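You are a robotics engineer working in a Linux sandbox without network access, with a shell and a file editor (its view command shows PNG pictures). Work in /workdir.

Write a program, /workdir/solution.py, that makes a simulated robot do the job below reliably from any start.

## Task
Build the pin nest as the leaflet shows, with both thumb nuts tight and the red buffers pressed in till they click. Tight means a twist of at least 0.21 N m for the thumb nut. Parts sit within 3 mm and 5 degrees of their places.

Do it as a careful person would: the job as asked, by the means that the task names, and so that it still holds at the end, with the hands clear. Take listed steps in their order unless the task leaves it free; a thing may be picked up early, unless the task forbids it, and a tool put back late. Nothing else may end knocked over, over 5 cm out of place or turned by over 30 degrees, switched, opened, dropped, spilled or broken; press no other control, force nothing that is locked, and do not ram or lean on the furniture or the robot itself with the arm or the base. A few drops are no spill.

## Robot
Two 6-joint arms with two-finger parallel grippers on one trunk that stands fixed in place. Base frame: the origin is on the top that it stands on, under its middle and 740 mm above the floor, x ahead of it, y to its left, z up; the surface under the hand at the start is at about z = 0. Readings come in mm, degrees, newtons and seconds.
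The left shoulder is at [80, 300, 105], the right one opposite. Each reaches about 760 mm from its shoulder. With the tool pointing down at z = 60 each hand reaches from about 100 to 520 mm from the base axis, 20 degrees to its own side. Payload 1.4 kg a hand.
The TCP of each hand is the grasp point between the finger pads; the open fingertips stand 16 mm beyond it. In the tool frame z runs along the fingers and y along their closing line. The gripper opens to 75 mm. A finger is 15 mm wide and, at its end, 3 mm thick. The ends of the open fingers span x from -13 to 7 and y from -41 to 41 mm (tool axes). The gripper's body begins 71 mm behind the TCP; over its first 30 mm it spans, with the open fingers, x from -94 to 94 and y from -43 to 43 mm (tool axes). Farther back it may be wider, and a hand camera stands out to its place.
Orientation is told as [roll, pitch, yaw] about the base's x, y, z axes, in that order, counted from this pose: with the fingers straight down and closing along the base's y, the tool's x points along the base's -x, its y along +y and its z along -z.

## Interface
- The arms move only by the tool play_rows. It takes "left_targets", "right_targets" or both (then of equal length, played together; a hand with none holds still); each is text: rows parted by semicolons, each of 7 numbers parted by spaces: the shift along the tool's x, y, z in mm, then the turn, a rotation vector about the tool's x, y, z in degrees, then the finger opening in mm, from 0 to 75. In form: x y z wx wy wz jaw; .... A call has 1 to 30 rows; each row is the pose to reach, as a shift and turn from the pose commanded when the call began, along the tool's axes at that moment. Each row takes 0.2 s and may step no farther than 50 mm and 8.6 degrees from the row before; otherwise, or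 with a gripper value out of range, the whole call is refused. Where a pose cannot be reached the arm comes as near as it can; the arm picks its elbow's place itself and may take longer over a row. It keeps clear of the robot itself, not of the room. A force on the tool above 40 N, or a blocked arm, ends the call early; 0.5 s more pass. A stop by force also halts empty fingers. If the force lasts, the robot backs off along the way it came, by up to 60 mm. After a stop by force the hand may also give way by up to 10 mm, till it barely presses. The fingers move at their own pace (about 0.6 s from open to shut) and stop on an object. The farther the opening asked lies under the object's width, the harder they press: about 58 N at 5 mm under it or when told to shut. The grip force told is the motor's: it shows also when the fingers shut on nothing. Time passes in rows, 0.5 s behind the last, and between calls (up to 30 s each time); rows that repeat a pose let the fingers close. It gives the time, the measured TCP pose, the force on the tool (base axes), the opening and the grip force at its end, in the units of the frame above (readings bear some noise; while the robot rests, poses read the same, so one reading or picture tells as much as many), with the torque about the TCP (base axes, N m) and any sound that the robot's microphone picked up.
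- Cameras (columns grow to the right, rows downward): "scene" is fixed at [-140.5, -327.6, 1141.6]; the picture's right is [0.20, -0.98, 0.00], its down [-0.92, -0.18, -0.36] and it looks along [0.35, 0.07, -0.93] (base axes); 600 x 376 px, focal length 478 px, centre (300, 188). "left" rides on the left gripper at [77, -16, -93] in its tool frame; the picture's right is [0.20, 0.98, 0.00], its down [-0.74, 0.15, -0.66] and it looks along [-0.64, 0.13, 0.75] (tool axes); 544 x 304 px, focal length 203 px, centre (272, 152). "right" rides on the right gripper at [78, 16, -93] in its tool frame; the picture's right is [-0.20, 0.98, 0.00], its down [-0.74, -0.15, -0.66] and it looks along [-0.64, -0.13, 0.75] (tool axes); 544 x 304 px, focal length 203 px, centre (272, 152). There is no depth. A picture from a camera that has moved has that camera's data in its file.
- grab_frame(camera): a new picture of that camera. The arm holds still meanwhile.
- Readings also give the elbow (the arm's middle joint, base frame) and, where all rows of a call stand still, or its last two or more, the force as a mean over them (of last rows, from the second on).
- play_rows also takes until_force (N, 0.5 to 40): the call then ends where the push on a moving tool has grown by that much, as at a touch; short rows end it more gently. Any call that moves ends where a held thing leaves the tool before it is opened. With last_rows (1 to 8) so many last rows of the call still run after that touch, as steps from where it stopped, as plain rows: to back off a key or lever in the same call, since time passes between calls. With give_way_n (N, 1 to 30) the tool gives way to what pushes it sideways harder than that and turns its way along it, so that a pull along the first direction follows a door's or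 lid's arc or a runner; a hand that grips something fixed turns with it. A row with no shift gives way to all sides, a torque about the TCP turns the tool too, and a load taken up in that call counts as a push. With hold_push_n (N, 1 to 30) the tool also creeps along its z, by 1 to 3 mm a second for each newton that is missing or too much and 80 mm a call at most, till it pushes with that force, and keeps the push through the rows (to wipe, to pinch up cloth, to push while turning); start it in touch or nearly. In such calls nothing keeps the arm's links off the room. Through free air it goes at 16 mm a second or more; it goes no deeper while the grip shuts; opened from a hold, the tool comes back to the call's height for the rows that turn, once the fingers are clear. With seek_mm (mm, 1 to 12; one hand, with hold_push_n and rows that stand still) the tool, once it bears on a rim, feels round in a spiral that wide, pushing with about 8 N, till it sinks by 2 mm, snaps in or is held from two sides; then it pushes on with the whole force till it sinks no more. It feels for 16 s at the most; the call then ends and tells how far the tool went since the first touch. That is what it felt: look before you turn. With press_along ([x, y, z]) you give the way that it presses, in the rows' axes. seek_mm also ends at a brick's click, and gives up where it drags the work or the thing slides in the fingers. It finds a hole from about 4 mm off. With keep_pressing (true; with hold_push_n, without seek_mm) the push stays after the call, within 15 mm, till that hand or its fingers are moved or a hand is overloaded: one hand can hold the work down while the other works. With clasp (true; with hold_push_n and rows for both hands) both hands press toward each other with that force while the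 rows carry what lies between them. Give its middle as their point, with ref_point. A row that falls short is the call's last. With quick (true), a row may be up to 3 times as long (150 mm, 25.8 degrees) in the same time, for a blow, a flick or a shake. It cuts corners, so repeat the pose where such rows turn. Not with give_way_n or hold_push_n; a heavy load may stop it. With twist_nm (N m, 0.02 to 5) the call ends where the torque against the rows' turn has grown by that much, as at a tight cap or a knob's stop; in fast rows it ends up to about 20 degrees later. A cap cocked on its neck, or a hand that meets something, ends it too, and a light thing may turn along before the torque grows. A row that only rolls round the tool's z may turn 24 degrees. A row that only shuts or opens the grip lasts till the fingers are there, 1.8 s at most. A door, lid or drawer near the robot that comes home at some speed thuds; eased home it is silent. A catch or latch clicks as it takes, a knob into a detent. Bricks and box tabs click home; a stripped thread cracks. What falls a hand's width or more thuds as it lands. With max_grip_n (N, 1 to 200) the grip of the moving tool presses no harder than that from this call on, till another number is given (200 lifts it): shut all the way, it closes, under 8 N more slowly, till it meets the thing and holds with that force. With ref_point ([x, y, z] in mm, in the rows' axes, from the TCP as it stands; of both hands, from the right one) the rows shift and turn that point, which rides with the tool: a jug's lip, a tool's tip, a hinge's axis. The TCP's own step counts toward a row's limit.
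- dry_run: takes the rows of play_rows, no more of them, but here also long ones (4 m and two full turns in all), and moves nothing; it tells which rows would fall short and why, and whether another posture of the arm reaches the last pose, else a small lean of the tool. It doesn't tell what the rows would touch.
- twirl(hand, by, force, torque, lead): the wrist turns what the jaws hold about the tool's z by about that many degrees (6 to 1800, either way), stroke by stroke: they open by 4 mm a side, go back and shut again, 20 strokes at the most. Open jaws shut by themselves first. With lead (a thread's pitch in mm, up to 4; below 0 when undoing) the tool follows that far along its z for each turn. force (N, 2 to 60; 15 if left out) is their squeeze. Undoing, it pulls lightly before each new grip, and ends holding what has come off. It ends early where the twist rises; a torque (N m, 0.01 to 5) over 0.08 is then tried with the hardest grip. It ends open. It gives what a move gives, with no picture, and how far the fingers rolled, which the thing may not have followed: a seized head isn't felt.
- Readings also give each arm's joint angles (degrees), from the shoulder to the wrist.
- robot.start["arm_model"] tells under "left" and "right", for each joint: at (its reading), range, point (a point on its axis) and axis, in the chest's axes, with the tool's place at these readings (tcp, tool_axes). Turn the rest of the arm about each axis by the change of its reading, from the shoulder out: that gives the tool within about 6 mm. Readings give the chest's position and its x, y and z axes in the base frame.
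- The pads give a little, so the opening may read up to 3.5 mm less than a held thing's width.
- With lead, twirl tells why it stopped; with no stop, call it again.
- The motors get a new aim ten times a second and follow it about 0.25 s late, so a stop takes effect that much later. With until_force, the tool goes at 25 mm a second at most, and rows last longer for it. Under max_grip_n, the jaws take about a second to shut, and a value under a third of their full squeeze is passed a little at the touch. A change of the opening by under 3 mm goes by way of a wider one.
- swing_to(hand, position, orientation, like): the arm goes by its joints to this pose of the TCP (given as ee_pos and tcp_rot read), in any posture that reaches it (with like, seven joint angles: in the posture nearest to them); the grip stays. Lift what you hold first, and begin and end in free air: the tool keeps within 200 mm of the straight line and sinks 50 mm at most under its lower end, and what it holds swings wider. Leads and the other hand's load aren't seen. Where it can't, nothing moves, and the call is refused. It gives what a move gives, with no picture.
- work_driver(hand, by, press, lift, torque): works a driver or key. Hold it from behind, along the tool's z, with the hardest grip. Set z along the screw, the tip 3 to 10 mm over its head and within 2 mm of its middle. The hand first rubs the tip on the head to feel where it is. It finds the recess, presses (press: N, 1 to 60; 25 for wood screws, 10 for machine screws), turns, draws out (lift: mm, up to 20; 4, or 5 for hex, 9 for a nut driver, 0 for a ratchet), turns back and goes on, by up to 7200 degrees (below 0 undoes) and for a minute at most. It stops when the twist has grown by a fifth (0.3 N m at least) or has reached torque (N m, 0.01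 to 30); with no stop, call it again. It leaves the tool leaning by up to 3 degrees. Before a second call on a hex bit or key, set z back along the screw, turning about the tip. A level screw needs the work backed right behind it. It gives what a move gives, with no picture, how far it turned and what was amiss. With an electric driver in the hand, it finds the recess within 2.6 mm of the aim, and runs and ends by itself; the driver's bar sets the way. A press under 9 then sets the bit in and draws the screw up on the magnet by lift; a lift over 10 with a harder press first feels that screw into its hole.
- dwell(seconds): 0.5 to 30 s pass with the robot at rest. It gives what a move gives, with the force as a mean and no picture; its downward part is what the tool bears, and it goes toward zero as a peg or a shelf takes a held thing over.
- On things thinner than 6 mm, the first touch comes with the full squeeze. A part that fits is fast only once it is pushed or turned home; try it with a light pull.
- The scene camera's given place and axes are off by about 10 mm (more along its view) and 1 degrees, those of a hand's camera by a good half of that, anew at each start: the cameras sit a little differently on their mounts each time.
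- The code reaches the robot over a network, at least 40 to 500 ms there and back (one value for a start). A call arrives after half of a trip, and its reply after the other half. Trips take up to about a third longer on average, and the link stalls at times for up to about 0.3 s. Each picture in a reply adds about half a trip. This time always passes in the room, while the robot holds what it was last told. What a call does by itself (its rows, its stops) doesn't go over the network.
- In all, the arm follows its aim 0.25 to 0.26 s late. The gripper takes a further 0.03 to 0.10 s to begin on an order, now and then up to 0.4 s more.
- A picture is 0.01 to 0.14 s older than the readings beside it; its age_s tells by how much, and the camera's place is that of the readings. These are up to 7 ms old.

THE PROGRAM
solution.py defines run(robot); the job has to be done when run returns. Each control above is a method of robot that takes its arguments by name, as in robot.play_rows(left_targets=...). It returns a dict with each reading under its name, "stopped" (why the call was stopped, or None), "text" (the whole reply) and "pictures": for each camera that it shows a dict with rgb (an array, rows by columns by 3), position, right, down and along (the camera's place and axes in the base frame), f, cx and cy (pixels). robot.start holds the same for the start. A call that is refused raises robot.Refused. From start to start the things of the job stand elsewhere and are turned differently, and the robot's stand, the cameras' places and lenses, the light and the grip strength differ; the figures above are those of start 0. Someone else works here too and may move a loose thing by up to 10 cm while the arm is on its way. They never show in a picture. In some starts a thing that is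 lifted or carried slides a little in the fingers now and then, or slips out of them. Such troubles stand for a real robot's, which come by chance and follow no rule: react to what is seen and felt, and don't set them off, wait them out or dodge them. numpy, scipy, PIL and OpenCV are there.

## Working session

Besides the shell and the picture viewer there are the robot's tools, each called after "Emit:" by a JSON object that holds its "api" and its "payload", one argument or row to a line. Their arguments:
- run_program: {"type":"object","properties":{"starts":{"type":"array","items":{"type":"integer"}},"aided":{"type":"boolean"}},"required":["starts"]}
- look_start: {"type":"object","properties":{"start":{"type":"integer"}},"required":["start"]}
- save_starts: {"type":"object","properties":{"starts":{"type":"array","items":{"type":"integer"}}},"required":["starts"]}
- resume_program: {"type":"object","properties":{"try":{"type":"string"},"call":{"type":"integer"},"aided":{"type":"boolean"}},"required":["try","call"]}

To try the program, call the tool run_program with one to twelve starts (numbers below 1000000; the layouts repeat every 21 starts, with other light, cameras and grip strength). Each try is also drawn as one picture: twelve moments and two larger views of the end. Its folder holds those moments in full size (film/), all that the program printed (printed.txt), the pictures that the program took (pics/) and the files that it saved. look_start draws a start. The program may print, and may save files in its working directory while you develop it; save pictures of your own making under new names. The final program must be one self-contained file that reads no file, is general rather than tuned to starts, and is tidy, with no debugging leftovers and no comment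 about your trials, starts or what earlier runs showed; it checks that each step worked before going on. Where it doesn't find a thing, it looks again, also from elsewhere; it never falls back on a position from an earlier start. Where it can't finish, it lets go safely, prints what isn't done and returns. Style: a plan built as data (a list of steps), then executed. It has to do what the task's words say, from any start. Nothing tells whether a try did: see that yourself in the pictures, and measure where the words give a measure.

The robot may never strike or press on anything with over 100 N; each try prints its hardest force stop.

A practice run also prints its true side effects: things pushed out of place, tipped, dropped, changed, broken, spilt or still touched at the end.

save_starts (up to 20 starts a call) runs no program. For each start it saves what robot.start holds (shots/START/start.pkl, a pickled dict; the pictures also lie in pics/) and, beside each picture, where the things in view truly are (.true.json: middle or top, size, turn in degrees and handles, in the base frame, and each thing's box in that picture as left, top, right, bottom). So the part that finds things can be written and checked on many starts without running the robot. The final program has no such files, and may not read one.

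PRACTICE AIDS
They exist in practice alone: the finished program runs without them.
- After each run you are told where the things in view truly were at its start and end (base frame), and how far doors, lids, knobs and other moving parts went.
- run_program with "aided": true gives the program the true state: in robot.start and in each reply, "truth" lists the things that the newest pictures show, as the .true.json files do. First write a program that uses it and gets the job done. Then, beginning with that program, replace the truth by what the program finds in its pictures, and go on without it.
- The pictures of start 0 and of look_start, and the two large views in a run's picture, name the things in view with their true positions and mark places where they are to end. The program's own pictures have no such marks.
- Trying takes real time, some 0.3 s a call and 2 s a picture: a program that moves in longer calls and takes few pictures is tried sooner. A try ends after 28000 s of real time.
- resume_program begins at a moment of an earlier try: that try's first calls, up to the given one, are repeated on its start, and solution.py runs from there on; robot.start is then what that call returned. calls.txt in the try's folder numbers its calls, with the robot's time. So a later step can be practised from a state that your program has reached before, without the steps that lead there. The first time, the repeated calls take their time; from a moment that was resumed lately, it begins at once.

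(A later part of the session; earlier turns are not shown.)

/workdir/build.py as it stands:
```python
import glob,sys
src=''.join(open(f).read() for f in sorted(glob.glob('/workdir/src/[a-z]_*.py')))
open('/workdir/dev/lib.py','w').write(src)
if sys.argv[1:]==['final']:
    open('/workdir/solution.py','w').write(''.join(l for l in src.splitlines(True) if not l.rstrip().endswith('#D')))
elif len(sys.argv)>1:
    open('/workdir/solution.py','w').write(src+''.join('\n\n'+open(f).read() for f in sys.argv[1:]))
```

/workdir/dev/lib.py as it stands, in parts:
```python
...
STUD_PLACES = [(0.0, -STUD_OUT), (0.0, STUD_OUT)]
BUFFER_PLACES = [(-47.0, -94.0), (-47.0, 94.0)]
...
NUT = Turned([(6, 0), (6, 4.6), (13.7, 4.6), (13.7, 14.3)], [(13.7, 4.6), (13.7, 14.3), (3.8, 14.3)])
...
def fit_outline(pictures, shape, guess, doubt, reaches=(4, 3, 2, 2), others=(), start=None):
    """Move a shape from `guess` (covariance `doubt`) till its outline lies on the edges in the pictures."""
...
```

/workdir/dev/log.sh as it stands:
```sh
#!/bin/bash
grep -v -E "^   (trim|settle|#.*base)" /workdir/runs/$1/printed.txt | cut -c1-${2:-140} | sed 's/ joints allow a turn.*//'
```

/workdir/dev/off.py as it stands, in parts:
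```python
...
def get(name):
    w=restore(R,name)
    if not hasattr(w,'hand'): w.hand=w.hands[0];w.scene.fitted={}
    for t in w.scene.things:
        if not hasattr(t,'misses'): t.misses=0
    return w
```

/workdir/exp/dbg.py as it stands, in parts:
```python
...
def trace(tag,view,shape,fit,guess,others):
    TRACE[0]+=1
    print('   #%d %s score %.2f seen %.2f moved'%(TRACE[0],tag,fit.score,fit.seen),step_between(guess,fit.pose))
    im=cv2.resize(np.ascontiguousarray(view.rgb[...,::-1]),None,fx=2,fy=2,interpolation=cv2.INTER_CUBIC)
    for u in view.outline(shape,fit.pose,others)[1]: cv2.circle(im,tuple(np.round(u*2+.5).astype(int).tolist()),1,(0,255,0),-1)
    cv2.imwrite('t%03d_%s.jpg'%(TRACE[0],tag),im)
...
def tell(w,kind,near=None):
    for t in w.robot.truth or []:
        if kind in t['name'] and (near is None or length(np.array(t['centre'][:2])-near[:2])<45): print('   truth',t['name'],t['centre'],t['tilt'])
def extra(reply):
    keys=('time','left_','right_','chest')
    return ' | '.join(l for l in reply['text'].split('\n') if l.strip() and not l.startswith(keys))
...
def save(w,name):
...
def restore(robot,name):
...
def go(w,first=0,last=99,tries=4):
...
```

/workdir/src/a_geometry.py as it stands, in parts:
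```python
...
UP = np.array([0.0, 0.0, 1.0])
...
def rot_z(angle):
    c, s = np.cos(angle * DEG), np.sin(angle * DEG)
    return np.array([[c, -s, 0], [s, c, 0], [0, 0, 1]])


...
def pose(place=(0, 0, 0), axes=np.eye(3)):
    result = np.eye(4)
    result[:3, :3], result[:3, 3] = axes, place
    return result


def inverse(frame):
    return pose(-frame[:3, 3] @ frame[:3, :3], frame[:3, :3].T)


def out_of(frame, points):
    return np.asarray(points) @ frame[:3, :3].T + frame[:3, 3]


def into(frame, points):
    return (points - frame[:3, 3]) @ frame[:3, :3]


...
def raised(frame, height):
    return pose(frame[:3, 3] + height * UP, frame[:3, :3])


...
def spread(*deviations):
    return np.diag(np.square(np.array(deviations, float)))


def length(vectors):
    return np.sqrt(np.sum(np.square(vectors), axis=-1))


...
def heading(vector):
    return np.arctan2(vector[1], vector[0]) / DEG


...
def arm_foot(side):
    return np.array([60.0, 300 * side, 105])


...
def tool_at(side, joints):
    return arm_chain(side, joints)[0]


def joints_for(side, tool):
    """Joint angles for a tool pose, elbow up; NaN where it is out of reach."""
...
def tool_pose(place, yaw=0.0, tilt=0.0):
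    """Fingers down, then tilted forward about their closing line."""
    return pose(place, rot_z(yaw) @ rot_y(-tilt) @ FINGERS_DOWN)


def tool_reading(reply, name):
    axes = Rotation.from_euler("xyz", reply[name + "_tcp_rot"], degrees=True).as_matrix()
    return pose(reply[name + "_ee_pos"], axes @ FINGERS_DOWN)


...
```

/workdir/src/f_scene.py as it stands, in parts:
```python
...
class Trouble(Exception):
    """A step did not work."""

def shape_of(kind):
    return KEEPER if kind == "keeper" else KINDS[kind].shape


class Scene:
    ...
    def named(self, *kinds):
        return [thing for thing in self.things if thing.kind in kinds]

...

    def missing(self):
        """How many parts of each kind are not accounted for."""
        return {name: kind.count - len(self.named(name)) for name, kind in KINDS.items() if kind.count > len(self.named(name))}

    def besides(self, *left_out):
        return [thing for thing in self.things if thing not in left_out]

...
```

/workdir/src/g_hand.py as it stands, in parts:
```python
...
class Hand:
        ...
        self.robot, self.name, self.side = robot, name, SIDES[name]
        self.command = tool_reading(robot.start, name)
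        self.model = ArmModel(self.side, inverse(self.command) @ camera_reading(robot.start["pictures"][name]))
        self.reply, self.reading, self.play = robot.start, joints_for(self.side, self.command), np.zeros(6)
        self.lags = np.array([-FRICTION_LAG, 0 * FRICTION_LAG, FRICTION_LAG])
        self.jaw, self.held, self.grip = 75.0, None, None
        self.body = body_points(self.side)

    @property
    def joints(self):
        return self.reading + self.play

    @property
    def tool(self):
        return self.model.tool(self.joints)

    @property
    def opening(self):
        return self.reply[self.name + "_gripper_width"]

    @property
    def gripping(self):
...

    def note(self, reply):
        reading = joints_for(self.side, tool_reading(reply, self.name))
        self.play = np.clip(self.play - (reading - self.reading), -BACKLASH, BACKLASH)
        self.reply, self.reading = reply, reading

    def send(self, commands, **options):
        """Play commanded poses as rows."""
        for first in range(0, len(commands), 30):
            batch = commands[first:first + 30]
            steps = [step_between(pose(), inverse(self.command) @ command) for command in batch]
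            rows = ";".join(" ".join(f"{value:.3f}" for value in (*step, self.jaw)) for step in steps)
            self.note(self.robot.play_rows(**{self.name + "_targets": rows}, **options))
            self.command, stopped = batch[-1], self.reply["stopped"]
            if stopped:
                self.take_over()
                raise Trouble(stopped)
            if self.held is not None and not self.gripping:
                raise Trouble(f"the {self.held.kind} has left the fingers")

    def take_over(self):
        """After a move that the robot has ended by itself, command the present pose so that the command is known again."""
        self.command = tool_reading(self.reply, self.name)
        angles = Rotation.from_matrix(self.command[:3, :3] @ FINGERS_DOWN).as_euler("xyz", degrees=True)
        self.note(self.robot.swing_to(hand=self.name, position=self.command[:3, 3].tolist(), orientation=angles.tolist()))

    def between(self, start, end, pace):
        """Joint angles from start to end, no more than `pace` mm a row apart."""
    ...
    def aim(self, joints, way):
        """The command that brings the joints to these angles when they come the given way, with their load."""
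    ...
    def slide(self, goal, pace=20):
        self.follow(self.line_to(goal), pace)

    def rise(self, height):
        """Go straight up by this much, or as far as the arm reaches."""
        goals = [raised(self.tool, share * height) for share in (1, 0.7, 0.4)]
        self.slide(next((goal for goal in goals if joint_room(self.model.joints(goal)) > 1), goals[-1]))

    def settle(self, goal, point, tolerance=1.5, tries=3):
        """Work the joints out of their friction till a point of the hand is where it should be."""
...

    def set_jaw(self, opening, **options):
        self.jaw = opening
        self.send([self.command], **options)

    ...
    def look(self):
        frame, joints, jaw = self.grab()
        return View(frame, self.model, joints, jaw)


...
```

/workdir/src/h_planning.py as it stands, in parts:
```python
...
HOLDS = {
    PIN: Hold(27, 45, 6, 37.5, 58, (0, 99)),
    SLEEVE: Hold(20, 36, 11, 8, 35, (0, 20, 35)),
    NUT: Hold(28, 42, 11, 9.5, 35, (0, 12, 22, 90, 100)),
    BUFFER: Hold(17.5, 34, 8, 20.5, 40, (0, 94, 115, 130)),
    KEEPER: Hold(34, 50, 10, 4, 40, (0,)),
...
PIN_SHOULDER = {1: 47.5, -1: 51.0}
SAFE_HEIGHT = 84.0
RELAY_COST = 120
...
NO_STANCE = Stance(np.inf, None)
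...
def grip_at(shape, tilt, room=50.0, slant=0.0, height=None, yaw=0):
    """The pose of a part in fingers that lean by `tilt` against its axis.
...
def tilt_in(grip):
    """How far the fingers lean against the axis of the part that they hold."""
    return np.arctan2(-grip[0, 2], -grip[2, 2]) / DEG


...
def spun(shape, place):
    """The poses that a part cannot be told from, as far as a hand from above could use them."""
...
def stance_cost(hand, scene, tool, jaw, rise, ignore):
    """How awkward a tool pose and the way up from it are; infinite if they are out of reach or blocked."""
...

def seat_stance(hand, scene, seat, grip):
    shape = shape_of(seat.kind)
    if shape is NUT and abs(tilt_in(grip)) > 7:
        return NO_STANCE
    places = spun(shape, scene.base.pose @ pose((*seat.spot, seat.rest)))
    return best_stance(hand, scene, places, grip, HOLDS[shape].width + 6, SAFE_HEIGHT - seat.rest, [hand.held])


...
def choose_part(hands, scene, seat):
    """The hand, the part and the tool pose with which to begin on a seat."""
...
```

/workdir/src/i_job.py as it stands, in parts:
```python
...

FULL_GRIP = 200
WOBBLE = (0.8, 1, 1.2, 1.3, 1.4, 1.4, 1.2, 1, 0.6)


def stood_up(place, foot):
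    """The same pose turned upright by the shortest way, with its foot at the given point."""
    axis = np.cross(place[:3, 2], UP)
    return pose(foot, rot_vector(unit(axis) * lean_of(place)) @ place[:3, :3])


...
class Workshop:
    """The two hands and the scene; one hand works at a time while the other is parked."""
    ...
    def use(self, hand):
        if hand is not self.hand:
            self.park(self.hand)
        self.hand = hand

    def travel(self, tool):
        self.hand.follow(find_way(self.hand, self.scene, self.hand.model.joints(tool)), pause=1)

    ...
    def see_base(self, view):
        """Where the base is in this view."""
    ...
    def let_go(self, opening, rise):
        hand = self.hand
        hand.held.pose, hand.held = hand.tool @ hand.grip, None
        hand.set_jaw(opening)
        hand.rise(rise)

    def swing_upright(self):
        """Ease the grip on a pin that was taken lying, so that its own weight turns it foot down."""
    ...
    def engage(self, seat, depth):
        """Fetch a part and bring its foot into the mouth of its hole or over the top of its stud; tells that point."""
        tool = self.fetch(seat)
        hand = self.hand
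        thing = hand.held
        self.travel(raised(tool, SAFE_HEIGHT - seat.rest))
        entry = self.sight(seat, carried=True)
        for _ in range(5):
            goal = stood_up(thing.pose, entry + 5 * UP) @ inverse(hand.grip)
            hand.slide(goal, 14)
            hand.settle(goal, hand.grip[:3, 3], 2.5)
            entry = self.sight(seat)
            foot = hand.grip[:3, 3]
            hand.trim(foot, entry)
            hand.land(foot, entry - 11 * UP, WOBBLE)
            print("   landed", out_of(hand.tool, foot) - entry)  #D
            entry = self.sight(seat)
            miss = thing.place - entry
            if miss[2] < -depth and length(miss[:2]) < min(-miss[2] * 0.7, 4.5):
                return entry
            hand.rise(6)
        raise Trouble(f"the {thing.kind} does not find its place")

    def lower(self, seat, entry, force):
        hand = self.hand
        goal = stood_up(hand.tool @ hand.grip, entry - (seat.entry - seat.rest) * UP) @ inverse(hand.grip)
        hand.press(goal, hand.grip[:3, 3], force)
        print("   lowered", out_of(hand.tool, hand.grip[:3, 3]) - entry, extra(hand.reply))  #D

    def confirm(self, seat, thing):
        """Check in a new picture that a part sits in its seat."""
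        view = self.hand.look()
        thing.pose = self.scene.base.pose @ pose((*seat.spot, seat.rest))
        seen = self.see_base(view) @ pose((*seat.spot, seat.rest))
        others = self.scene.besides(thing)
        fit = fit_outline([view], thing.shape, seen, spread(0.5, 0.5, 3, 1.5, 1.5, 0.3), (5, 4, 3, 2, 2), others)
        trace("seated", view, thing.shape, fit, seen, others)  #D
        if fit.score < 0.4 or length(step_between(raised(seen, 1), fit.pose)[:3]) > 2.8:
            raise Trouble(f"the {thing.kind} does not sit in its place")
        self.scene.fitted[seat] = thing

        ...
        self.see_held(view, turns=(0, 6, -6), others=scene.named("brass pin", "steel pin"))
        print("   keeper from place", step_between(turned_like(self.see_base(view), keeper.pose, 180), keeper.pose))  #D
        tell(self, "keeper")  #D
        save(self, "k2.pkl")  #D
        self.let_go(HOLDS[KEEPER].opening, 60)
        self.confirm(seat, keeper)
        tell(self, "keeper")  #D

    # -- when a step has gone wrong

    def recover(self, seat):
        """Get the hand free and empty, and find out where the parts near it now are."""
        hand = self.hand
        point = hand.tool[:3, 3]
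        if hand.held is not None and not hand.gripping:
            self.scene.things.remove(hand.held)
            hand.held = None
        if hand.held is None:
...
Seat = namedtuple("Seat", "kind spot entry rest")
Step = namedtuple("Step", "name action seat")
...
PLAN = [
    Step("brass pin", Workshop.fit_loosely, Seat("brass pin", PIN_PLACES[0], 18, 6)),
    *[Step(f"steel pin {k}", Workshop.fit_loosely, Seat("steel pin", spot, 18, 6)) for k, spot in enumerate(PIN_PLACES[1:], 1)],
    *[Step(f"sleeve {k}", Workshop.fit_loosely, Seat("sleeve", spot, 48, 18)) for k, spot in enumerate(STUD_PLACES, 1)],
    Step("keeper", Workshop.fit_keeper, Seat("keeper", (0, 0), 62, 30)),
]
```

```bash
cd /workdir; cat exp/e9.py; cat exp/e8.py; grep -rn -i "sound\|click\|thud" runs/*/printed.txt | cut -c1-250 | head
```

```text
def probe(hand):
    q=joints_for(hand.side,hand.command);e=[]
    for s in (1,-1):
        hand.run([q+3*s*np.array([1,-.6,.6,1,1,1])],10,rest=4);e.append(joints_for(hand.side,hand.command)-hand.reading)
    hand.run([q],10);print('mid',(e[0]+e[1])/2,'half',(e[0]-e[1])/2)
def run(robot):
    w=restore(robot,'021_start5/x3_0.pkl');hand=w.hand;hand.held=None
    print(robot.start['text'])
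    hand.jaw=40
    probe(hand)
    goal=tool_at(hand.side,hand.reading)
    ang=Rotation.from_matrix(goal[:3,:3]@FINGERS_DOWN).as_euler('xyz',degrees=True)
    r=w.robot.swing_to(hand=hand.name,position=goal[:3,3].tolist(),orientation=ang.tolist());print(r['text'])
    hand.note(r);hand.command=goal
    probe(hand)
    goal=raised(tool_at(hand.side,hand.reading),-20)
    ang=Rotation.from_matrix(goal[:3,:3]@FINGERS_DOWN).as_euler('xyz',degrees=True)
    r=w.robot.swing_to(hand=hand.name,position=goal[:3,3].tolist(),orientation=ang.tolist());print(r['text'])
    hand.note(r);hand.command=goal
    probe(hand)
def over(w,hand,thing,h,d,x,way=1):
    yaw=heading(thing.pose[:3,2])+(0 if way>0 else 180)
    return tool_pose(out_of(thing.pose,[0,0,h]),yaw)@pose((-x,0,-d))
def swung(w,hand,thing,d):
    view=hand.look();tool=hand.tool;best=None
    for tilt in range(-100,101,10):
        guess=tool@inverse(tool_pose((0,0,46),0,tilt)@pose((0,0,-d)))
        to_part = lever(guess[:3, 3] - out_of(tool, [0, 0, d]));axes = np.kron(np.eye(2), tool[:3, :3])
        doubt = to_part @ (axes @ spread(3, 0.7, 3, 1.5, 6, 2) @ axes.T) @ to_part.T
        fit=fit_outline([view],PIN,guess,doubt,(8,6,4,3,2,2))
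        if best is None or fit.score>best.score: best=fit
    p=into(best.pose,out_of(tool,[0,0,d]))
    t=[t for t in w.robot.truth if 'pin' in t['name'] and length(np.array(t['centre'][:2])-tool[:2,3])<50]
    print('t',hand.reply['time'],'score %.2f lean %.1f'%(best.score,lean_of(best.pose)),'pad in pin',np.hypot(*p[:2]).round(1),p[2].round(1),'middle in tool',into(tool,out_of(best.pose,[0,0,35])),'mid',out_of(best.pose,[0,0,35]),[(x['centre'],x['tilt']) for x in t],hand.reply['left_gripper_force'])
def run(robot):
    w=restore(robot,'017_start1/s0.pkl');hand=w.hands[0]
    thing=[t for t in w.scene.named('steel pin') if lean_of(t.pose)>20][1]
    H,D,F,X,WAY=46,7,4,-7,-1
    tool=over(w,hand,thing,H,D,X,WAY);hand.jaw=46
    w.travel(hand,raised(tool,45))
    thing.pose=w.see_part(hand.look(),thing).pose
    tool=over(w,hand,thing,H,D,X,WAY)
    hand.slide(raised(tool,5));hand.settle(tool,[0,0,D],2)
    thing.pose=w.see_part(hand.look(),thing).pose
    tool=over(w,hand,thing,H,D,X,WAY);save(w,'a.pkl')
    hand.settle(tool,[0,0,D],1.2)
    hand.set_jaw(0,max_grip_n=200);print(hand.opening,hand.reply['left_gripper_force'])
    swung(w,hand,thing,D)
    print(hand.slide(raised(hand.tool,50),15),hand.opening)
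    swung(w,hand,thing,D)
    hand.set_jaw(0,max_grip_n=F);print(hand.opening,hand.reply['left_gripper_force'],extra(hand.reply))
    swung(w,hand,thing,D)
    for k in range(3):
        hand.note(w.robot.dwell(seconds=2));swung(w,hand,thing,D)
    hand.set_jaw(0,max_grip_n=200);print(hand.opening,hand.reply['left_gripper_force'],extra(hand.reply))
    swung(w,hand,thing,D)
```

View /workdir/runs/028_start1/film.png

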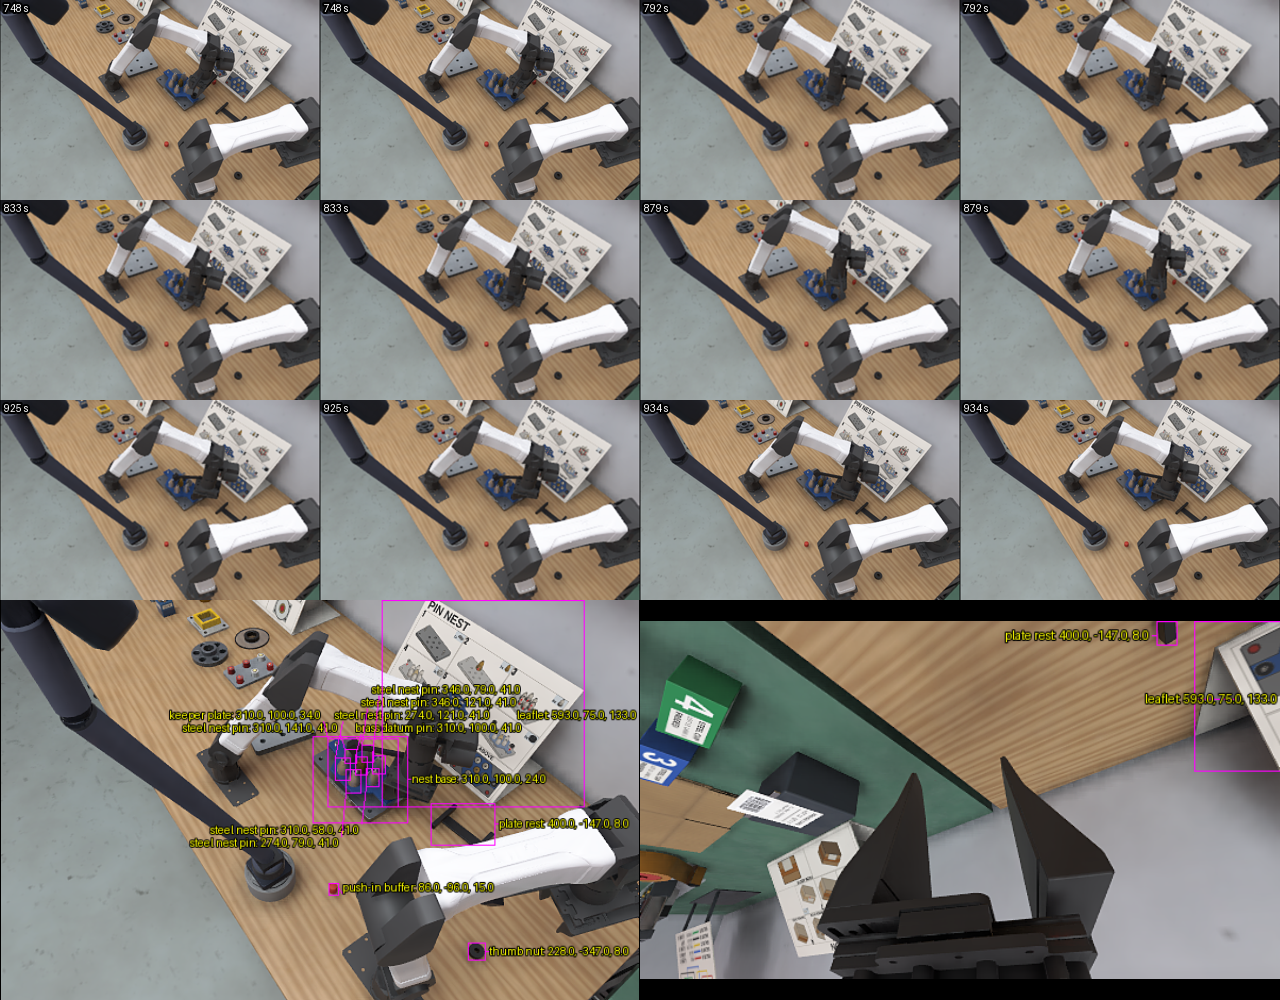

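```bash
cd /workdir; tail -25 runs/025_start1/solution.py | cut -c1-200; dev/log.sh 025_start1 | head -40
```

```text
            except Exception:
                print(traceback.format_exc());save(w,'crash.pkl');return
        else: return
        save(w,'s%d.pkl'%k)


def short(r): return ' | '.join(l for l in r['text'].split('\n') if l.strip() and not l.startswith(('chest',)) and not any(k in l for k in ('elbow',)) and not l.startswith(OTHER[0]))
OTHER=['right']
def run(robot):
    w=restore(robot,'024_start1/s10.pkl');seat=Seat('nut',STUD_PLACES[0],48,38)
    tool=w.fetch(seat);hand=w.hand;thing=hand.held;OTHER[0]='right' if hand.name=='left' else 'left'
    w.travel(raised(tool, SAFE_HEIGHT - seat.rest))
    entry = w.sight(seat, carried=True)
    goal = stood_up(thing.pose, entry + 5 * UP) @ inverse(hand.grip)
    hand.slide(goal, 14);hand.settle(goal, hand.grip[:3, 3], 2.5)
    entry = w.sight(seat);tell(w,'nut',thing.place)
    foot = hand.grip[:3, 3];hand.trim(foot, entry);save(w,'n0.pkl')
    hand.land(foot, entry - 9 * UP, WOBBLE)
    print("   landed", out_of(hand.tool, foot) - entry,short(hand.reply))
    entry = w.sight(seat);tell(w,'nut',thing.place);save(w,'n1.pkl')
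    for k in range(3):
        r=w.robot.twirl(hand=hand.name,by=1080,force=15,torque=0.35,lead=1.0);hand.note(r);print(short(r));print(out_of(hand.tool,foot)-entry)
        hand.look();tell(w,'nut',thing.place)
        if r['stopped']: break
    save(w,'n2.pkl')
   chose 25.739837586917634 left [193.89 150.01   7.92] lean 0.16502339758819723 tilt -1.0426412358737312e-17
   #1 part score 0.84 seen 1.00 moved [ 1.13  0.89 -1.03  0.09  0.04  0.  ]
   #2 part score 0.82 seen 1.00 moved [ 0.17  0.12  0.08 -0.06 -0.05  0.  ]
   off by [-0.05 -0.8   0.36]
   width 26.2 57.6
   #3 held score 0.72 seen 0.60 moved [ 0.84 -1.38  0.21 -0.33 -0.15  0.  ]
   grip [-0.9   0.53 20.62] -1.2830279532554567
   #4 held score 0.72 seen 0.60 moved [ 0.63  0.05 -0.49  0.32 -1.42  0.01]
   foot from entry [ 1.89  1.33 34.81] [-1.72 -0.34]
   #6 held score 0.69 seen 0.62 moved [ 0.08 -0.05 -0.    0.09 -0.29  0.  ]
   foot from entry [-0.01 -1.48  5.18] [-0.62 -0.05]
   truth thumb nut [309.0, 3.0, 61.0] 1
saved n0.pkl at call 441
   landed [ 0.25  0.47 -2.69] time: 747.8 | left_ee_pos: [309.4, 1.6, 66.3] | left_tcp_rot: [0.2, 1.6, 12.2] | left_force: [-4.3, 3.4, 2.1] 
   #8 held score 0.70 seen 0.60 moved [ 0.15  0.12 -0.06  0.14 -0.81 -0.01]
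   foot from entry [ 1.15  0.37 -2.51] [-0.95 -1.28]
   truth thumb nut [310.0, 5.0, 53.0] 0
saved n1.pkl at call 443
time: 768.5 | left_ee_pos: [311.8, -4.3, 56.3] | left_tcp_rot: [-3.1, -2.9, -171.3] | left_force: [3.9, -5.8, 2.1] | left_mean force: [3.53,
[  1.32   0.1  -14.78]
   truth thumb nut [310.0, 5.0, 52.0] 0
saved n2.pkl at call 445
```

```bash
cd /workdir; python3 - <<'EOF'
import re
def sub(f,a,b,n=1):
    s=open(f).read(); assert s.count(a)>=1,(f,a); open(f,'w').write(s.replace(a,b) if n==0 else s.replace(a,b,n))
sub('src/a_geometry.py','''def tool_reading(reply, name):''','''def yaw_of(tool):
    return heading(tool[:3, 1]) - 90


def tool_reading(reply, name):''')
sub('src/f_scene.py','''def shape_of(kind):''','''class Stopped(Trouble):
    """The robot ended a move by itself."""


def shape_of(kind):''')
sub('src/g_hand.py','raise Trouble(stopped)','raise Stopped(stopped)')
sub('src/g_hand.py','''    def note(self, reply):''','''    @property
    def twist(self):
        """The torque with which something resists a clockwise turn of the hand."""
        return self.reply[self.name + "_ft_torque"][2]

    def note(self, reply):''')
sub('src/g_hand.py','''    def set_jaw(self''','''    def spin(self, tool, centre, yaws, **options):
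        """Turn a tool pose about the upright line through a point, to one yaw after the other."""
        tools = [pose(centre, rot_z(yaw - yaw_of(tool))) @ pose(-centre) @ tool for yaw in yaws]
        path = [self.model.joints(one) for one in tools]
        aims = [self.aim(end, end - start) for start, end in zip([self.joints, *path], path)]
        aims = [*self.between(joints_for(self.side, self.command), aims[0], 40), *aims[1:], aims[-1], aims[-1]]
        self.send([tool_at(self.side, aim) for aim in aims], quick=True, **options)

    def set_jaw(self''')
sub('src/h_planning.py','''def seat_stance(hand, scene, seat, grip):
    shape = shape_of(seat.kind)
    if shape is NUT and abs(tilt_in(grip)) > 7:
        return NO_STANCE
    places = spun(shape, scene.base.pose @ pose((*seat.spot, seat.rest)))
''','''def stroke_yaws(hand, scene, seat):
    """The longest run of yaws through which a hand can turn a nut clockwise on its stud."""
    place = scene.place_of(seat)
    yaws = heading(place[:3, 3] - arm_foot(hand.side)) + np.arange(98, -99, -14)
    tcp = (place @ inverse(grip_at(NUT, 0)))[:3, 3]
    nuts = [thing for thing in scene.named("nut") if thing is hand.held or length(thing.place - tcp) < 30]
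    runs = itertools.groupby(yaws, lambda yaw: stance_cost(hand, scene, tool_pose(tcp, yaw), NUT_OPENING, 12, nuts) < np.inf)
    return max((list(run) for free, run in runs if free), key=len, default=[])


def seat_stance(hand, scene, seat, grip):
    shape = shape_of(seat.kind)
    places = spun(shape, scene.place_of(seat))
    if shape is NUT:
        yaws = stroke_yaws(hand, scene, seat) if abs(tilt_in(grip)) < 7 else []
        if len(yaws) < 10:
            return NO_STANCE
        places = [scene.place_of(seat) @ pose(axes=rot_z(yaws[1] - yaw_of(scene.place_of(seat) @ inverse(grip))))]
''')
sub('src/h_planning.py','''SAFE_HEIGHT = 84.0''','''NUT_OPENING = 37
SAFE_HEIGHT = 84.0''')
sub('src/f_scene.py','''    def missing(self):''','''    def place_of(self, seat):
        return self.base.pose @ pose((*seat.spot, seat.rest))

    def missing(self):''')
sub('src/i_job.py','length(miss[:2]) < min(-miss[2] * 0.7, 4.5)','length(miss[:2]) < np.clip(-0.7 * miss[2], 2.2, 4.5)')
sub('src/i_job.py','''thing.pose = self.scene.base.pose @ pose((*seat.spot, seat.rest))''','''thing.pose = self.scene.place_of(seat)''')
sub('src/i_job.py','''    # -- when a step has gone wrong
''','''    def see_nut(self, seat, nut):
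        """Where a nut is on its stud; tells its foot as the hand sees it, and how far it has yet to go down."""
        view = self.hand.look()
        base, others = self.see_base(view), self.scene.besides(nut)
        guesses = [base @ pose((*seat.spot, height)) for height in np.arange(seat.rest, seat.entry, 3)]
        fits = [fit_outline([view], NUT, guess, spread(0.4, 0.4, 2, 0.3, 0.3, 0.3), others=others) for guess in guesses]
        fit = max(fits, key=lambda fit: fit.score)
        trace("nut", view, NUT, fit, guesses[0], others)  #D
        if fit.score < 0.45:
            raise Trouble("the nut is not on its stud")
        height = into(base, fit.pose[:3, 3])[2] - seat.rest
        nut.pose = raised(self.scene.place_of(seat), height)
        print("   nut height", height)  #D
        return fit.pose[:3, 3], height

    def stroke(self, tool, foot, yaws):
        """Turn a nut lightly through the yaws; tells whether it met its seat."""
        self.hand.set_jaw(0, max_grip_n=15)
        try:
            self.hand.spin(tool, foot, yaws, twist_nm=0.12)
        except Stopped as stop:  #D
            print("   stopped", stop)  #D
            return True  #D
        except Stopped:
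            return True
        return False

    def start_nut(self, seat):
        """Set a nut on its stud and give it the first turn."""
        entry = self.engage(seat, 1.2)
        hand = self.hand
        nut, foot = hand.held, entry - 3 * UP
        yaws = stroke_yaws(hand, self.scene, seat)
        self.stroke(stood_up(nut.pose, foot) @ inverse(hand.grip), foot, np.linspace(yaws[1], yaws[-1], 2 * len(yaws) - 3))
        self.let_go(NUT_OPENING, 0)
        self.see_nut(seat, nut)
        self.scene.fitted[seat] = nut

    def tighten_nut(self, seat):
        """Run a nut down its stud stroke by stroke, then pull it tight."""
        nut = self.scene.fitted[seat]
        self.use(max([self.hand, *self.hands], key=lambda hand: len(stroke_yaws(hand, self.scene, seat))))
        hand, grip = self.hand, grip_at(NUT, 0)
        yaws = stroke_yaws(hand, self.scene, seat)
        hand.jaw = NUT_OPENING
        if length(out_of(hand.tool, grip[:3, 3]) - nut.place) > 8:
            self.come_onto(seat, nut, yaws[-1])
        for count in range(30):
            if count % 2 == 0:
                foot, height = self.see_nut(seat, nut)
            tool = pose(foot) @ inverse(grip)
            yaw = yaws[0] + (yaw_of(hand.tool) - yaws[0] + 340) % 360 - 340
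            hand.spin(tool, foot, np.linspace(yaw, yaws[0], int(abs(yaws[0] - yaw) / 20) + 2)[1:])
            met = self.stroke(tool, foot, yaws[1:])
            print("   stroke", count, met, hand.tool[:3, 3] - tool[:3, 3], hand.reply["time"])  #D
            if met and self.see_nut(seat, nut)[1] < 1.5 and self.pull_tight(tool, foot, yaws[-1]):
                hand.set_jaw(NUT_OPENING)
                hand.rise(45)
                return
            hand.set_jaw(NUT_OPENING)
            foot = foot - 0.6 * UP * (not met)
        raise Trouble("the nut does not come tight")

    def come_onto(self, seat, nut, yaw):
        """Bring the open fingers round a nut that is on its stud."""
        hand, depth = self.hand, grip_at(NUT, 0)[2, 3]
        self.travel(tool_pose(nut.place + (depth + 30) * UP, yaw))
        for above in (16, 0):
            goal = tool_pose(self.see_nut(seat, nut)[0] + (depth + above) * UP, yaw)
            hand.slide(goal, 10)
            hand.settle(goal, np.zeros(3), 2)

    def pull_tight(self, tool, foot, last_yaw):
        """Go on turning a seated nut with the hardest grip; tells whether the twist came up to the mark."""
        hand = self.hand
        hand.set_jaw(0, max_grip_n=FULL_GRIP)
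        yaw = last_yaw + (yaw_of(hand.tool) - last_yaw + 20) % 360 - 20
        for yaw in np.arange(yaw - 3, last_yaw, -3)[:15]:
            hand.spin(tool, foot, [yaw])
            print("   twist", yaw - yaw_of(tool), hand.twist, (joints_for(hand.side, hand.command) - hand.reading)[5], hand.reply[hand.name + "_force"], extra(hand.reply))  #D
            if hand.twist > TIGHT_TWIST:
                break
        tight = hand.twist > TIGHT_TWIST
        hand.take_over()
        return tight

    def fit_buffer(self, seat):
        entry = self.engage(seat, 2.5)
        thing = self.hand.held
        save(self, "b%d.pkl" % (seat.spot[1] > 0))  #D
        for force in (15, 22, 28, 33):
            self.lower(seat, entry, force)
            print(short(self.hand.reply), self.hand.reply[self.hand.name + "_force"])  #D
            if "click" in self.hand.reply["text"]:
                break
        self.hand.take_over()
        self.let_go(HOLDS[thing.shape].width + 7, 45)
        self.confirm(seat, thing)
        tell(self, "buffer")  #D

    # -- when a step has gone wrong
''')
sub('src/i_job.py','''FULL_GRIP = 200
''','''FULL_GRIP = 200
TIGHT_TWIST = 0.5
''')
sub('src/i_job.py','''        hand.set_jaw(opening)
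        hand.rise(rise)
''','''        hand.set_jaw(opening)
        if rise:
            hand.rise(rise)
''')
sub('src/i_job.py','''Seat("keeper", (0, 0), 62, 30)),
''','''Seat("keeper", (0, 0), 62, 30)),
    *[Step(f"thumb nut {k} {state}", action, Seat("nut", spot, 48, 38)) for k, spot in enumerate(STUD_PLACES, 1)
      for state, action in (("on its stud", Workshop.start_nut), ("tight", Workshop.tighten_nut))],
    *[Step(f"buffer {k}", Workshop.fit_buffer, Seat("buffer", spot, 18, 7)) for k, spot in enumerate(BUFFER_PLACES, 1)],
''')
EOF
cat >> exp/dbg.py <<'EOF'
def short(r): return ' | '.join(l for l in r['text'].split('\n') if l.strip() and not l.startswith(('chest','left','right')))
EOF
cat > exp/e10.py <<'EOF'
def run(robot):
    w=restore(robot,'024_start1/s10.pkl');go(w,10,tries=1)
EOF
python3 build.py exp/dbg.py exp/e10.py; cat > dev/t1.py <<'EOF'
exec(open('/workdir/dev/off.py').read())
w=get('024_start1/s10.pkl')
for st in PLAN[10:14:2]:
    for h in w.hands:
        t=time.time();print(h.name,np.round(stroke_yaws(h,w.scene,st.seat)),time.time()-t)
    t=time.time();choose_part(w.hands,w.scene,st.seat);print(time.time()-t)
EOF
python3 dev/t1.py
```

```text
left [  48.   34.   20.    6.   -8.  -22.  -36.  -50.  -64.  -78.  -92. -106. -120. -134. -148.] 0.03772163391113281
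right [149. 135. 121. 107.  93.  79.  65.  51.  37.  23.   9.  -5. -19. -33. -47.] 0.034407854080200195
   chose 26.827611043837827 left [193.89 150.01   7.92] lean 0.16502339758819723 tilt -1.0426412358737312e-17
0.24956583976745605
left [  75.   61.   47.   33.   19.    5.   -9.  -23.  -37.  -51.  -65.  -79.  -93. -107. -121.] 0.0339970588684082
right [] 0.0040471553802490234
   chose 25.301514362495624 left [193.89 150.01   7.92] lean 0.16502339758819723 tilt -1.0426412358737312e-17
0.18671417236328125
```

Emit:
{"api": "resume_program", "payload": {
  "try": "024_start1",
  "call": 426,
  "aided": true
}}

```text
start 1: the program ran to its end; ended at 1480 s after 384 calls; force stops 0; side effects: none; picture: runs/029_start1/film.png
truly, at the start (base frame, mm): brass datum pin middle [438.0, 91.0, 35.0], turned 149.0 degrees; steel nest pin middle [118.0, 458.0, 16.0], turned 77.0 degrees; steel nest pin middle [386.0, 397.0, 35.0], turned 125.0 degrees; steel nest pin middle [283.0, 511.0, 16.0], turned 134.0 degrees; steel nest pin middle [513.0, 461.0, 35.0], turned -92.0 degrees; steel nest pin middle [419.0, 221.0, 35.0], turned -15.0 degrees; steel nest pin middle [422.0, 161.0, 35.0], turned -87.0 degrees; keeper plate middle [400.0, -147.0, 20.0], turned -83.0 degrees; spacer sleeve middle [200.0, 93.0, 6.0], turned -18.0 degrees; spacer sleeve middle [231.0, -85.0, 6.0], turned -160.0 degrees; thumb nut middle [228.0, -347.0, 8.0], turned -68.0 degrees; push-in buffer middle [86.0, -96.0, 15.0], turned 108.0 degrees; thumb nut middle [196.0, 149.0, 8.0], turned 92.0 degrees; push-in buffer middle [464.0, 30.0, 15.0], turned -109.0 degrees; plate rest middle [400.0, -147.0, 8.0], turned -83.0 degrees; buffer holder middle [245.0, -235.0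, 8.0], turned -90.0 degrees
truly, at the end (base frame, mm): brass datum pin middle [310.0, 100.0, 41.0], turned 119.0 degrees; steel nest pin middle [310.0, 58.0, 41.0], turned -152.0 degrees; steel nest pin middle [310.0, 141.0, 41.0], turned 19.0 degrees; steel nest pin middle [274.0, 79.0, 41.0], turned 50.0 degrees; steel nest pin middle [274.0, 121.0, 41.0], turned -167.0 degrees; steel nest pin middle [346.0, 120.0, 41.0], turned -1.0 degrees; steel nest pin middle [346.0, 79.0, 41.0], turned -133.0 degrees; keeper plate middle [310.0, 100.0, 34.0], turned -90.0 degrees; thumb nut middle [310.0, 195.0, 46.0], turned 135.0 degrees; push-in buffer middle [263.0, 6.0, 23.0], turned 101.0 degrees; thumb nut middle [310.0, 5.0, 45.0], turned 157.0 degrees; push-in buffer middle [263.0, 194.0, 24.0], turned -163.0 degrees; nest base middle [310.0, 100.0, 24.0], turned -90.0 degrees; pin holder middle [243.0, 369.0, 9.0], turned -101.0 degrees; buffer holder middle [245.0, -235.0, 8.0], turned -90.0 degrees; green cap box middle [180.0, -640.0, 22.0], turned -85.0 degrees
5]
   #105 part score 0.76 seen 1.00 moved [-0.86 -0.37 -0.12 -0.01  0.06 -0.  ]
   chose 48.619558523105866 left [352.59 299.54  13.78] lean 0.05839499624042025 tilt 2.954640176124904e-18
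   #106 part score 0.79 seen 1.00 moved [-0.41 -0.23 -0.28 -0.01  0.   -0.  ]
   settle [ 1.3  -0.02  1.38] [ 0.04 -0.04 -0.32  0.14  0.13  0.23]
   #107 part score 0.74 seen 1.00 moved [ 0.61  0.3   0.02 -0.01 -0.01  0.  ]
   trim [-0.72  0.03] [-0.53  0.56 -0.67  0.64]
   trim [-0.09  0.04] [-0.63  0.52 -0.67  0.64]
   off by [ 0.03 -0.16 -0.18]
   width 16.4 56.9
   #108 held score 0.72 seen 0.51 moved [-0.16  0.33 -0.09 -0.05  0.51 -0.  ]
   grip [-0.19  0.36 28.1 ] -0.083251958622849
   #109 held score 0.66 seen 0.48 moved [ 0.54 -0.65 -0.28 -2.13 -2.16 -0.  ]
   #110 base score 0.78 seen 0.40 moved [ 1.05  1.64 -0.21  0.1  -0.15  0.34]
   foot from entry [ 1.43 -0.95 66.58] [-2.57  2.4 ]
   settle [1.56 0.54 2.62] [ 0.17 -0.48 -0.19  0.15  0.71  0.54]
   settle [-0.12 -0.24 -0.79] [-0.02  0.22 -0.02 -0.04 -0.1   0.02]
   #111 held score 0.63 seen 0.48 moved [-0.1  -0.07  0.15 -0.2  -0.18 -0.  ]
   #112 base score 0.75 seen 0.36 moved [-0.14  0.66  0.05 -0.09 -0.02  0.06]
   foot from entry [0.95 1.42 5.53] [-0.32  0.18]
   trim [-0.39 -0.52] [-0.65  0.5  -0.69  0.57]
   trim [0.31 0.12] [-0.42  0.58 -0.7   0.57]
   trim [0.07 0.13] [-0.43  0.56 -0.7   0.57]
   landed [-0.23 -0.61 -7.9 ]
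   #113 held score 0.66 seen 0.46 moved [ 0.28  0.03  0.25  0.01 -0.16  0.  ]
   #114 base score 0.76 seen 0.31 moved [-0.18  0.55  0.33 -0.1   0.08  0.11]
   foot from entry [ 0.75  0.3  -8.35] [ 2.59 -1.09]
saved b1.pkl at call 802
   lowered [  0.42  -1.24 -11.36] left joints allow a turn about the tool's z of: [110.0, -140.0] | heard: snap
time: 1466.7 | heard: snap [2.9, 0.9, 13.9]
   lowered [  1.26  -1.18 -11.84] left joints allow a turn about the tool's z of: [100.0, -140.0]
time: 1469.1 [-3.9, 0.3, 20.2]
   lowered [ -0.16  -0.47 -12.49] left joints allow a turn about the tool's z of: [110.0, -140.0]
time: 1472.1 [2.1, -2.2, 25.3]
   lowered [  0.21  -1.03 -14.6 ] left joints allow a turn about the tool's z of: [100.0, -140.0]
time: 1475.3 [-1.2, 0.4, 29.2]
   #115 base score 0.79 seen 0.34 moved [ 0.49  1.7   0.41 -0.07 -0.05  0.45]
   #116 seated score 0.87 seen 0.95 moved [ 0.18  0.08  3.3  -0.38 -0.13 -0.  ]
   truth push-in buffer [263.0, 6.0, 23.0] 0
   truth push-in buffer [263.0, 194.0, 24.0] 0
   truth buffer holder [245.0, -235.0, 8.0] 0
saved s16.pkl at call 810
```

```bash
cd /workdir; dev/log.sh 029_start1 200 | grep -v "^   #.*\(nut\|held\|part\) score 0.[6-9]"
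```

```text
== thumb nut 1 on its stud try 0 t 718.5 call 426
   chose 26.827611043837827 left [193.89 150.01   7.92] lean 0.16502339758819723 tilt -1.0426412358737312e-17
   off by [ 0.81 -1.14  1.2 ]
   width 26.2 57.0
   grip [-0.74  0.4  21.37] -1.3765744035145067
   foot from entry [ 1.79  2.01 33.96] [-0.4 -0.2]
   foot from entry [1.62 0.77 6.43] [0.03 0.31]
   landed [ 0.59  0.68 -2.53]
   foot from entry [ 0.52  0.62 -2.64] [ 0.77 -0.56]
   nut height 7.43997434011677
saved s11.pkl at call 448

== thumb nut 1 tight try 0 t 760.7 call 448
   nut height 7.469142274228965
   stroke 0 False [-3.45 -0.69 -0.13] 773.4
   stroke 1 False [-3.45 -0.9   1.19] 786.7
   nut height 6.378824520848731
   stroke 2 False [-3.57 -1.27 -0.1 ] 799.2
   stroke 3 False [-2.76 -1.02  1.8 ] 811.7
   nut height 5.42667230761117
   stroke 4 False [-3.51 -0.55  0.94] 824.0
   stroke 5 False [-3.46 -1.52  1.39] 836.5
   nut height 4.144126521574059
   stroke 6 False [-3.46 -0.92  1.16] 849.6
   stroke 7 False [-3.58 -0.99  1.6 ] 861.9
   nut height 3.0506871194777645
   stroke 8 False [-3.37 -1.43  1.45] 875.1
   stroke 9 False [-3.94 -0.74  0.84] 887.4
   nut height 1.9456632639407232
   stroke 10 False [-2.63 -1.1   1.3 ] 900.5
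   stroke 11 False [-4.02 -0.89  0.93] 913.3
   nut height 1.1102496498644427
   stopped stopped in row 12 (left hand): the torque grew by the amount asked; the commanded pose is now the measured one
   stroke 12 True [-2.77 -1.27  2.37] 924.8
   nut height 0.28907956349158326
   twist -62.73838778236713 0.29 -2.4096028998051313 [-7.6, 7.5, -0.1] left
   twist -65.73838778236713 0.34 -2.5983868875768295 [-4.8, 4.6, -0.1] left
   twist -68.73838778236713 0.39 -3.3374646679683764 [-6.1, 4.6, 0.8] left
   twist -71.73838778236713 0.42 -3.390686309589068 [3.4, -6.9, 6.4] left
   twist -74.73838778236713 0.5 -4.092692127931073 [3.3, -7.4, 4.1] left
   twist -77.73838778236713 0.62 -4.065937339609398 [4.8, -9.1, 3.0] left
saved s12.pkl at call 518

== thumb nut 2 on its stud try 0 t 936.9 call 518
   chose 126.00478587304977 right [ 225.61 -348.27    8.72] lean 0.056894667148303366 tilt 1.7342956892352779e-18
   off by [-0.56 -0.94  0.13]
   width 26.5 56.9
   grip [-0.65 -0.48 20.55] -1.890837498271349
   relay 0 30.967811607580288 [154.59 -49.78  20.56]
   chose 24.96989015306325 left [152.58 -51.42   7.07] lean 0.01632339856047123 tilt 2.6329018888325784e-16
   off by [ 0.34 -0.21  1.33]
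   width 26.6 57.3
   grip [-0.92  0.13 21.67] -1.1683279008590866
   foot from entry [-1.92  1.55 33.68] [0.53 0.88]
   foot from entry [ 1.22 -2.19  6.  ] [-0.69  0.34]
   landed [ 0.15  0.67 -2.85]
   foot from entry [-0.47  0.1  -2.07] [1.58 0.29]
   stopped stopped in row 23 (left hand): the torque grew by the amount asked; the commanded pose is now the measured one
   nut height 7.291908881694248
saved s13.pkl at call 565

== thumb nut 2 tight try 0 t 1018.0 call 565
   nut height 7.33553194219315
   stroke 0 False [-1.6  -1.37 -0.49] 1029.3
   stroke 1 False [-1.69 -1.26 -0.38] 1040.4
   nut height 6.65099723166864
   stroke 2 False [-2.56 -2.65 -0.58] 1052.5
   stroke 3 False [-3.28 -2.06 -0.91] 1064.4
   nut height 5.572037836913594
   stroke 4 False [-2.47 -0.71 -0.97] 1076.1
   stroke 5 False [-1.6  -0.88 -0.44] 1088.5
   nut height 4.597708761411994
   stroke 6 False [-3.17 -2.04 -1.38] 1101.6
   stroke 7 False [-3.04 -1.01 -0.89] 1112.8
   nut height 3.2009449928310048
   stroke 8 False [-2.95 -0.66 -1.68] 1125.2
   stroke 9 False [-2.76 -0.47 -0.98] 1136.7
   nut height 2.0623647740817503
   stroke 10 False [-2.52 -0.64 -0.97] 1148.4
   stroke 11 False [-2.23 -0.69 -0.77] 1161.3
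   nut height 0.7514971389019678
   stopped stopped in row 6 (left hand): the torque grew by the amount asked; the commanded pose is now the measured one
   stroke 12 True [-1.6   0.48 -1.85] 1170.3
   nut height 0.49502256853789106
   twist 49.32837074726751 0.25 -1.808357303688382 [6.0, -3.5, 0.1] left
   twist 46.32837074726751 0.29 -1.6336785367393531 [-6.6, 2.0, 0.3] left
   twist 43.32837074726751 0.27 -1.5325896491003022 [-5.8, 2.9, -0.7] left
   twist 40.32837074726751 0.32 -2.191077813031626 [-5.6, 2.8, -0.4] left
   twist 37.32837074726751 0.33 -2.0588532104383646 [-6.7, 2.4, -0.8] left
   twist 34.32837074726751 0.39 -2.2967338787850267 [-8.0, 2.2, 0.0] left
   twist 31.328370747267513 0.44 -2.9287009045534234 [-4.4, 0.9, -1.8] left
   twist 28.328370747267513 0.41 -2.8076391318683065 [-6.3, 1.7, 0.1] left
   twist 25.328370747267513 0.52 -3.395988513760315 [-4.8, 0.8, -2.4] left
saved s14.pkl at call 638

== buffer 1 try 0 t 1186.1 call 638
   chose 52.089160394861956 right [ 83.51 -95.8   14.59] lean 0.07487507305713834 tilt 3.369881431073852e-18
   off by [ 2.2  -1.15 -2.83]
   width 16.6 56.9
   grip [-0.51 -1.06 25.56] -2.4731838579908976
   relay 0 56.80201800468038 [154.75 -24.15  25.57]
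   chose 50.74047729920335 left [154.38 -26.84  13.87] lean 0.055520405042550826 tilt 1.29877933648497e-16
   off by [-0.3  -0.11 -0.23]
   width 16.5 56.8
   grip [-1.3   0.37 27.06] -0.6696237019575261
   relay 0 56.74542500703253 [129.16   0.8   27.07]
   chose 50.736112937662604 left [129.73   2.84  13.81] lean 0.066968913882255 tilt -3.4220320173947024e-17
   off by [-0.7   0.38 -0.64]
   width 16.5 57.4
   grip [-1.82  0.63 27.42] -1.244711052396156
   relay 0 56.73723814374911 [129.15   1.04  27.45]
   chose 50.736243655277946 left [129.63   3.35  13.91] lean 0.083965506359132 tilt -1.163178973083038e-16
   off by [-0.58 -0.57  0.26]
   width 16.4 57.2
   grip [-1.21  0.33 28.33] -1.0173483932984138
   foot from entry [ 1.96  3.58 62.01] [0.25 3.44]
   foot from entry [-1.58  1.35  3.89] [ 0.49 -5.49]
   landed [-0.87  1.1  -9.05]
   foot from entry [-0.35 -0.15 -9.  ] [ 1.16 -3.53]
saved b0.pkl at call 711
   lowered [ -2.64  -3.39 -12.11] left
time: 1312.5 | heard: snap [1.6, -3.6, 15.6]
   lowered [ -2.98  -3.25 -12.82] left
time: 1315.9 [0.1, -2.8, 21.9]
   lowered [ -2.74  -4.14 -12.91] left
time: 1320.1 [-2.5, 1.8, 24.1]
   lowered [ -3.98  -2.03 -14.7 ] left
time: 1324.9 [-0.4, -1.8, 29.1]
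   #85 seated score 0.81 seen 0.93 moved [-0.01 -0.15  1.32 -0.04 -0.5   0.  ]
   truth push-in buffer [263.0, 6.0, 23.0] 0
   truth push-in buffer [464.0, 30.0, 15.0] 0
   truth buffer holder [245.0, -235.0, 8.0] 0
saved s15.pkl at call 719

== buffer 2 try 0 t 1329.0 call 719
   chose 137.3467818233837 left [461.98  29.57  14.34] lean 0.15091979492004656 tilt 20.0
   off by [-0.22  0.1  -0.72]
   width 16.4 56.8
   grip [ 5.05  0.4  26.9 ] 18.321847312167925
   relay 0 54.63653969532011 [128.64   3.48  27.12]
   chose 48.626521319269834 left [128.92   3.57  13.73] lean 0.03591370868069825 tilt 4.114564854963836e-16
   off by [-0.47 -0.78 -0.07]
   width 16.4 56.8
   grip [-0.38  0.68 28.16] -0.5783332611888717
   relay 0 54.62671950324811 [354.9  299.53  28.17]
   chose 48.619449535914086 left [352.53 299.49  13.75] lean 0.040019926383475984 tilt 9.640934864255817e-18
   off by [-0.12 -0.01 -0.57]
   width 16.4 57.2
   grip [-0.31  0.48 27.8 ] -0.7438627550694119
   relay 0 54.62556725119228 [355.05 299.66  27.8 ]
   chose 48.619641924352834 left [353.19 299.62  13.79] lean 0.0817744170863422 tilt 1.9010548131777498e-17
   off by [-0.82  0.07 -0.68]
   width 16.4 57.1
   grip [-1.55  0.53 27.84] -1.4111558140162532
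   relay 0 54.62532661678924 [354.14 299.55  27.87]
   chose 48.619558523105866 left [352.59 299.54  13.78] lean 0.05839499624042025 tilt 2.954640176124904e-18
   off by [ 0.03 -0.16 -0.18]
   width 16.4 56.9
   grip [-0.19  0.36 28.1 ] -0.083251958622849
   foot from entry [ 1.43 -0.95 66.58] [-2.57  2.4 ]
   foot from entry [0.95 1.42 5.53] [-0.32  0.18]
   landed [-0.23 -0.61 -7.9 ]
   foot from entry [ 0.75  0.3  -8.35] [ 2.59 -1.09]
saved b1.pkl at call 802
   lowered [  0.42  -1.24 -11.36] left
time: 1466.7 | heard: snap [2.9, 0.9, 13.9]
   lowered [  1.26  -1.18 -11.84] left
time: 1469.1 [-3.9, 0.3, 20.2]
   lowered [ -0.16  -0.47 -12.49] left
time: 1472.1 [2.1, -2.2, 25.3]
   lowered [  0.21  -1.03 -14.6 ] left
time: 1475.3 [-1.2, 0.4, 29.2]
   #116 seated score 0.87 seen 0.95 moved [ 0.18  0.08  3.3  -0.38 -0.13 -0.  ]
   truth push-in buffer [263.0, 6.0, 23.0] 0
   truth push-in buffer [263.0, 194.0, 24.0] 0
   truth buffer holder [245.0, -235.0, 8.0] 0
saved s16.pkl at call 810
```

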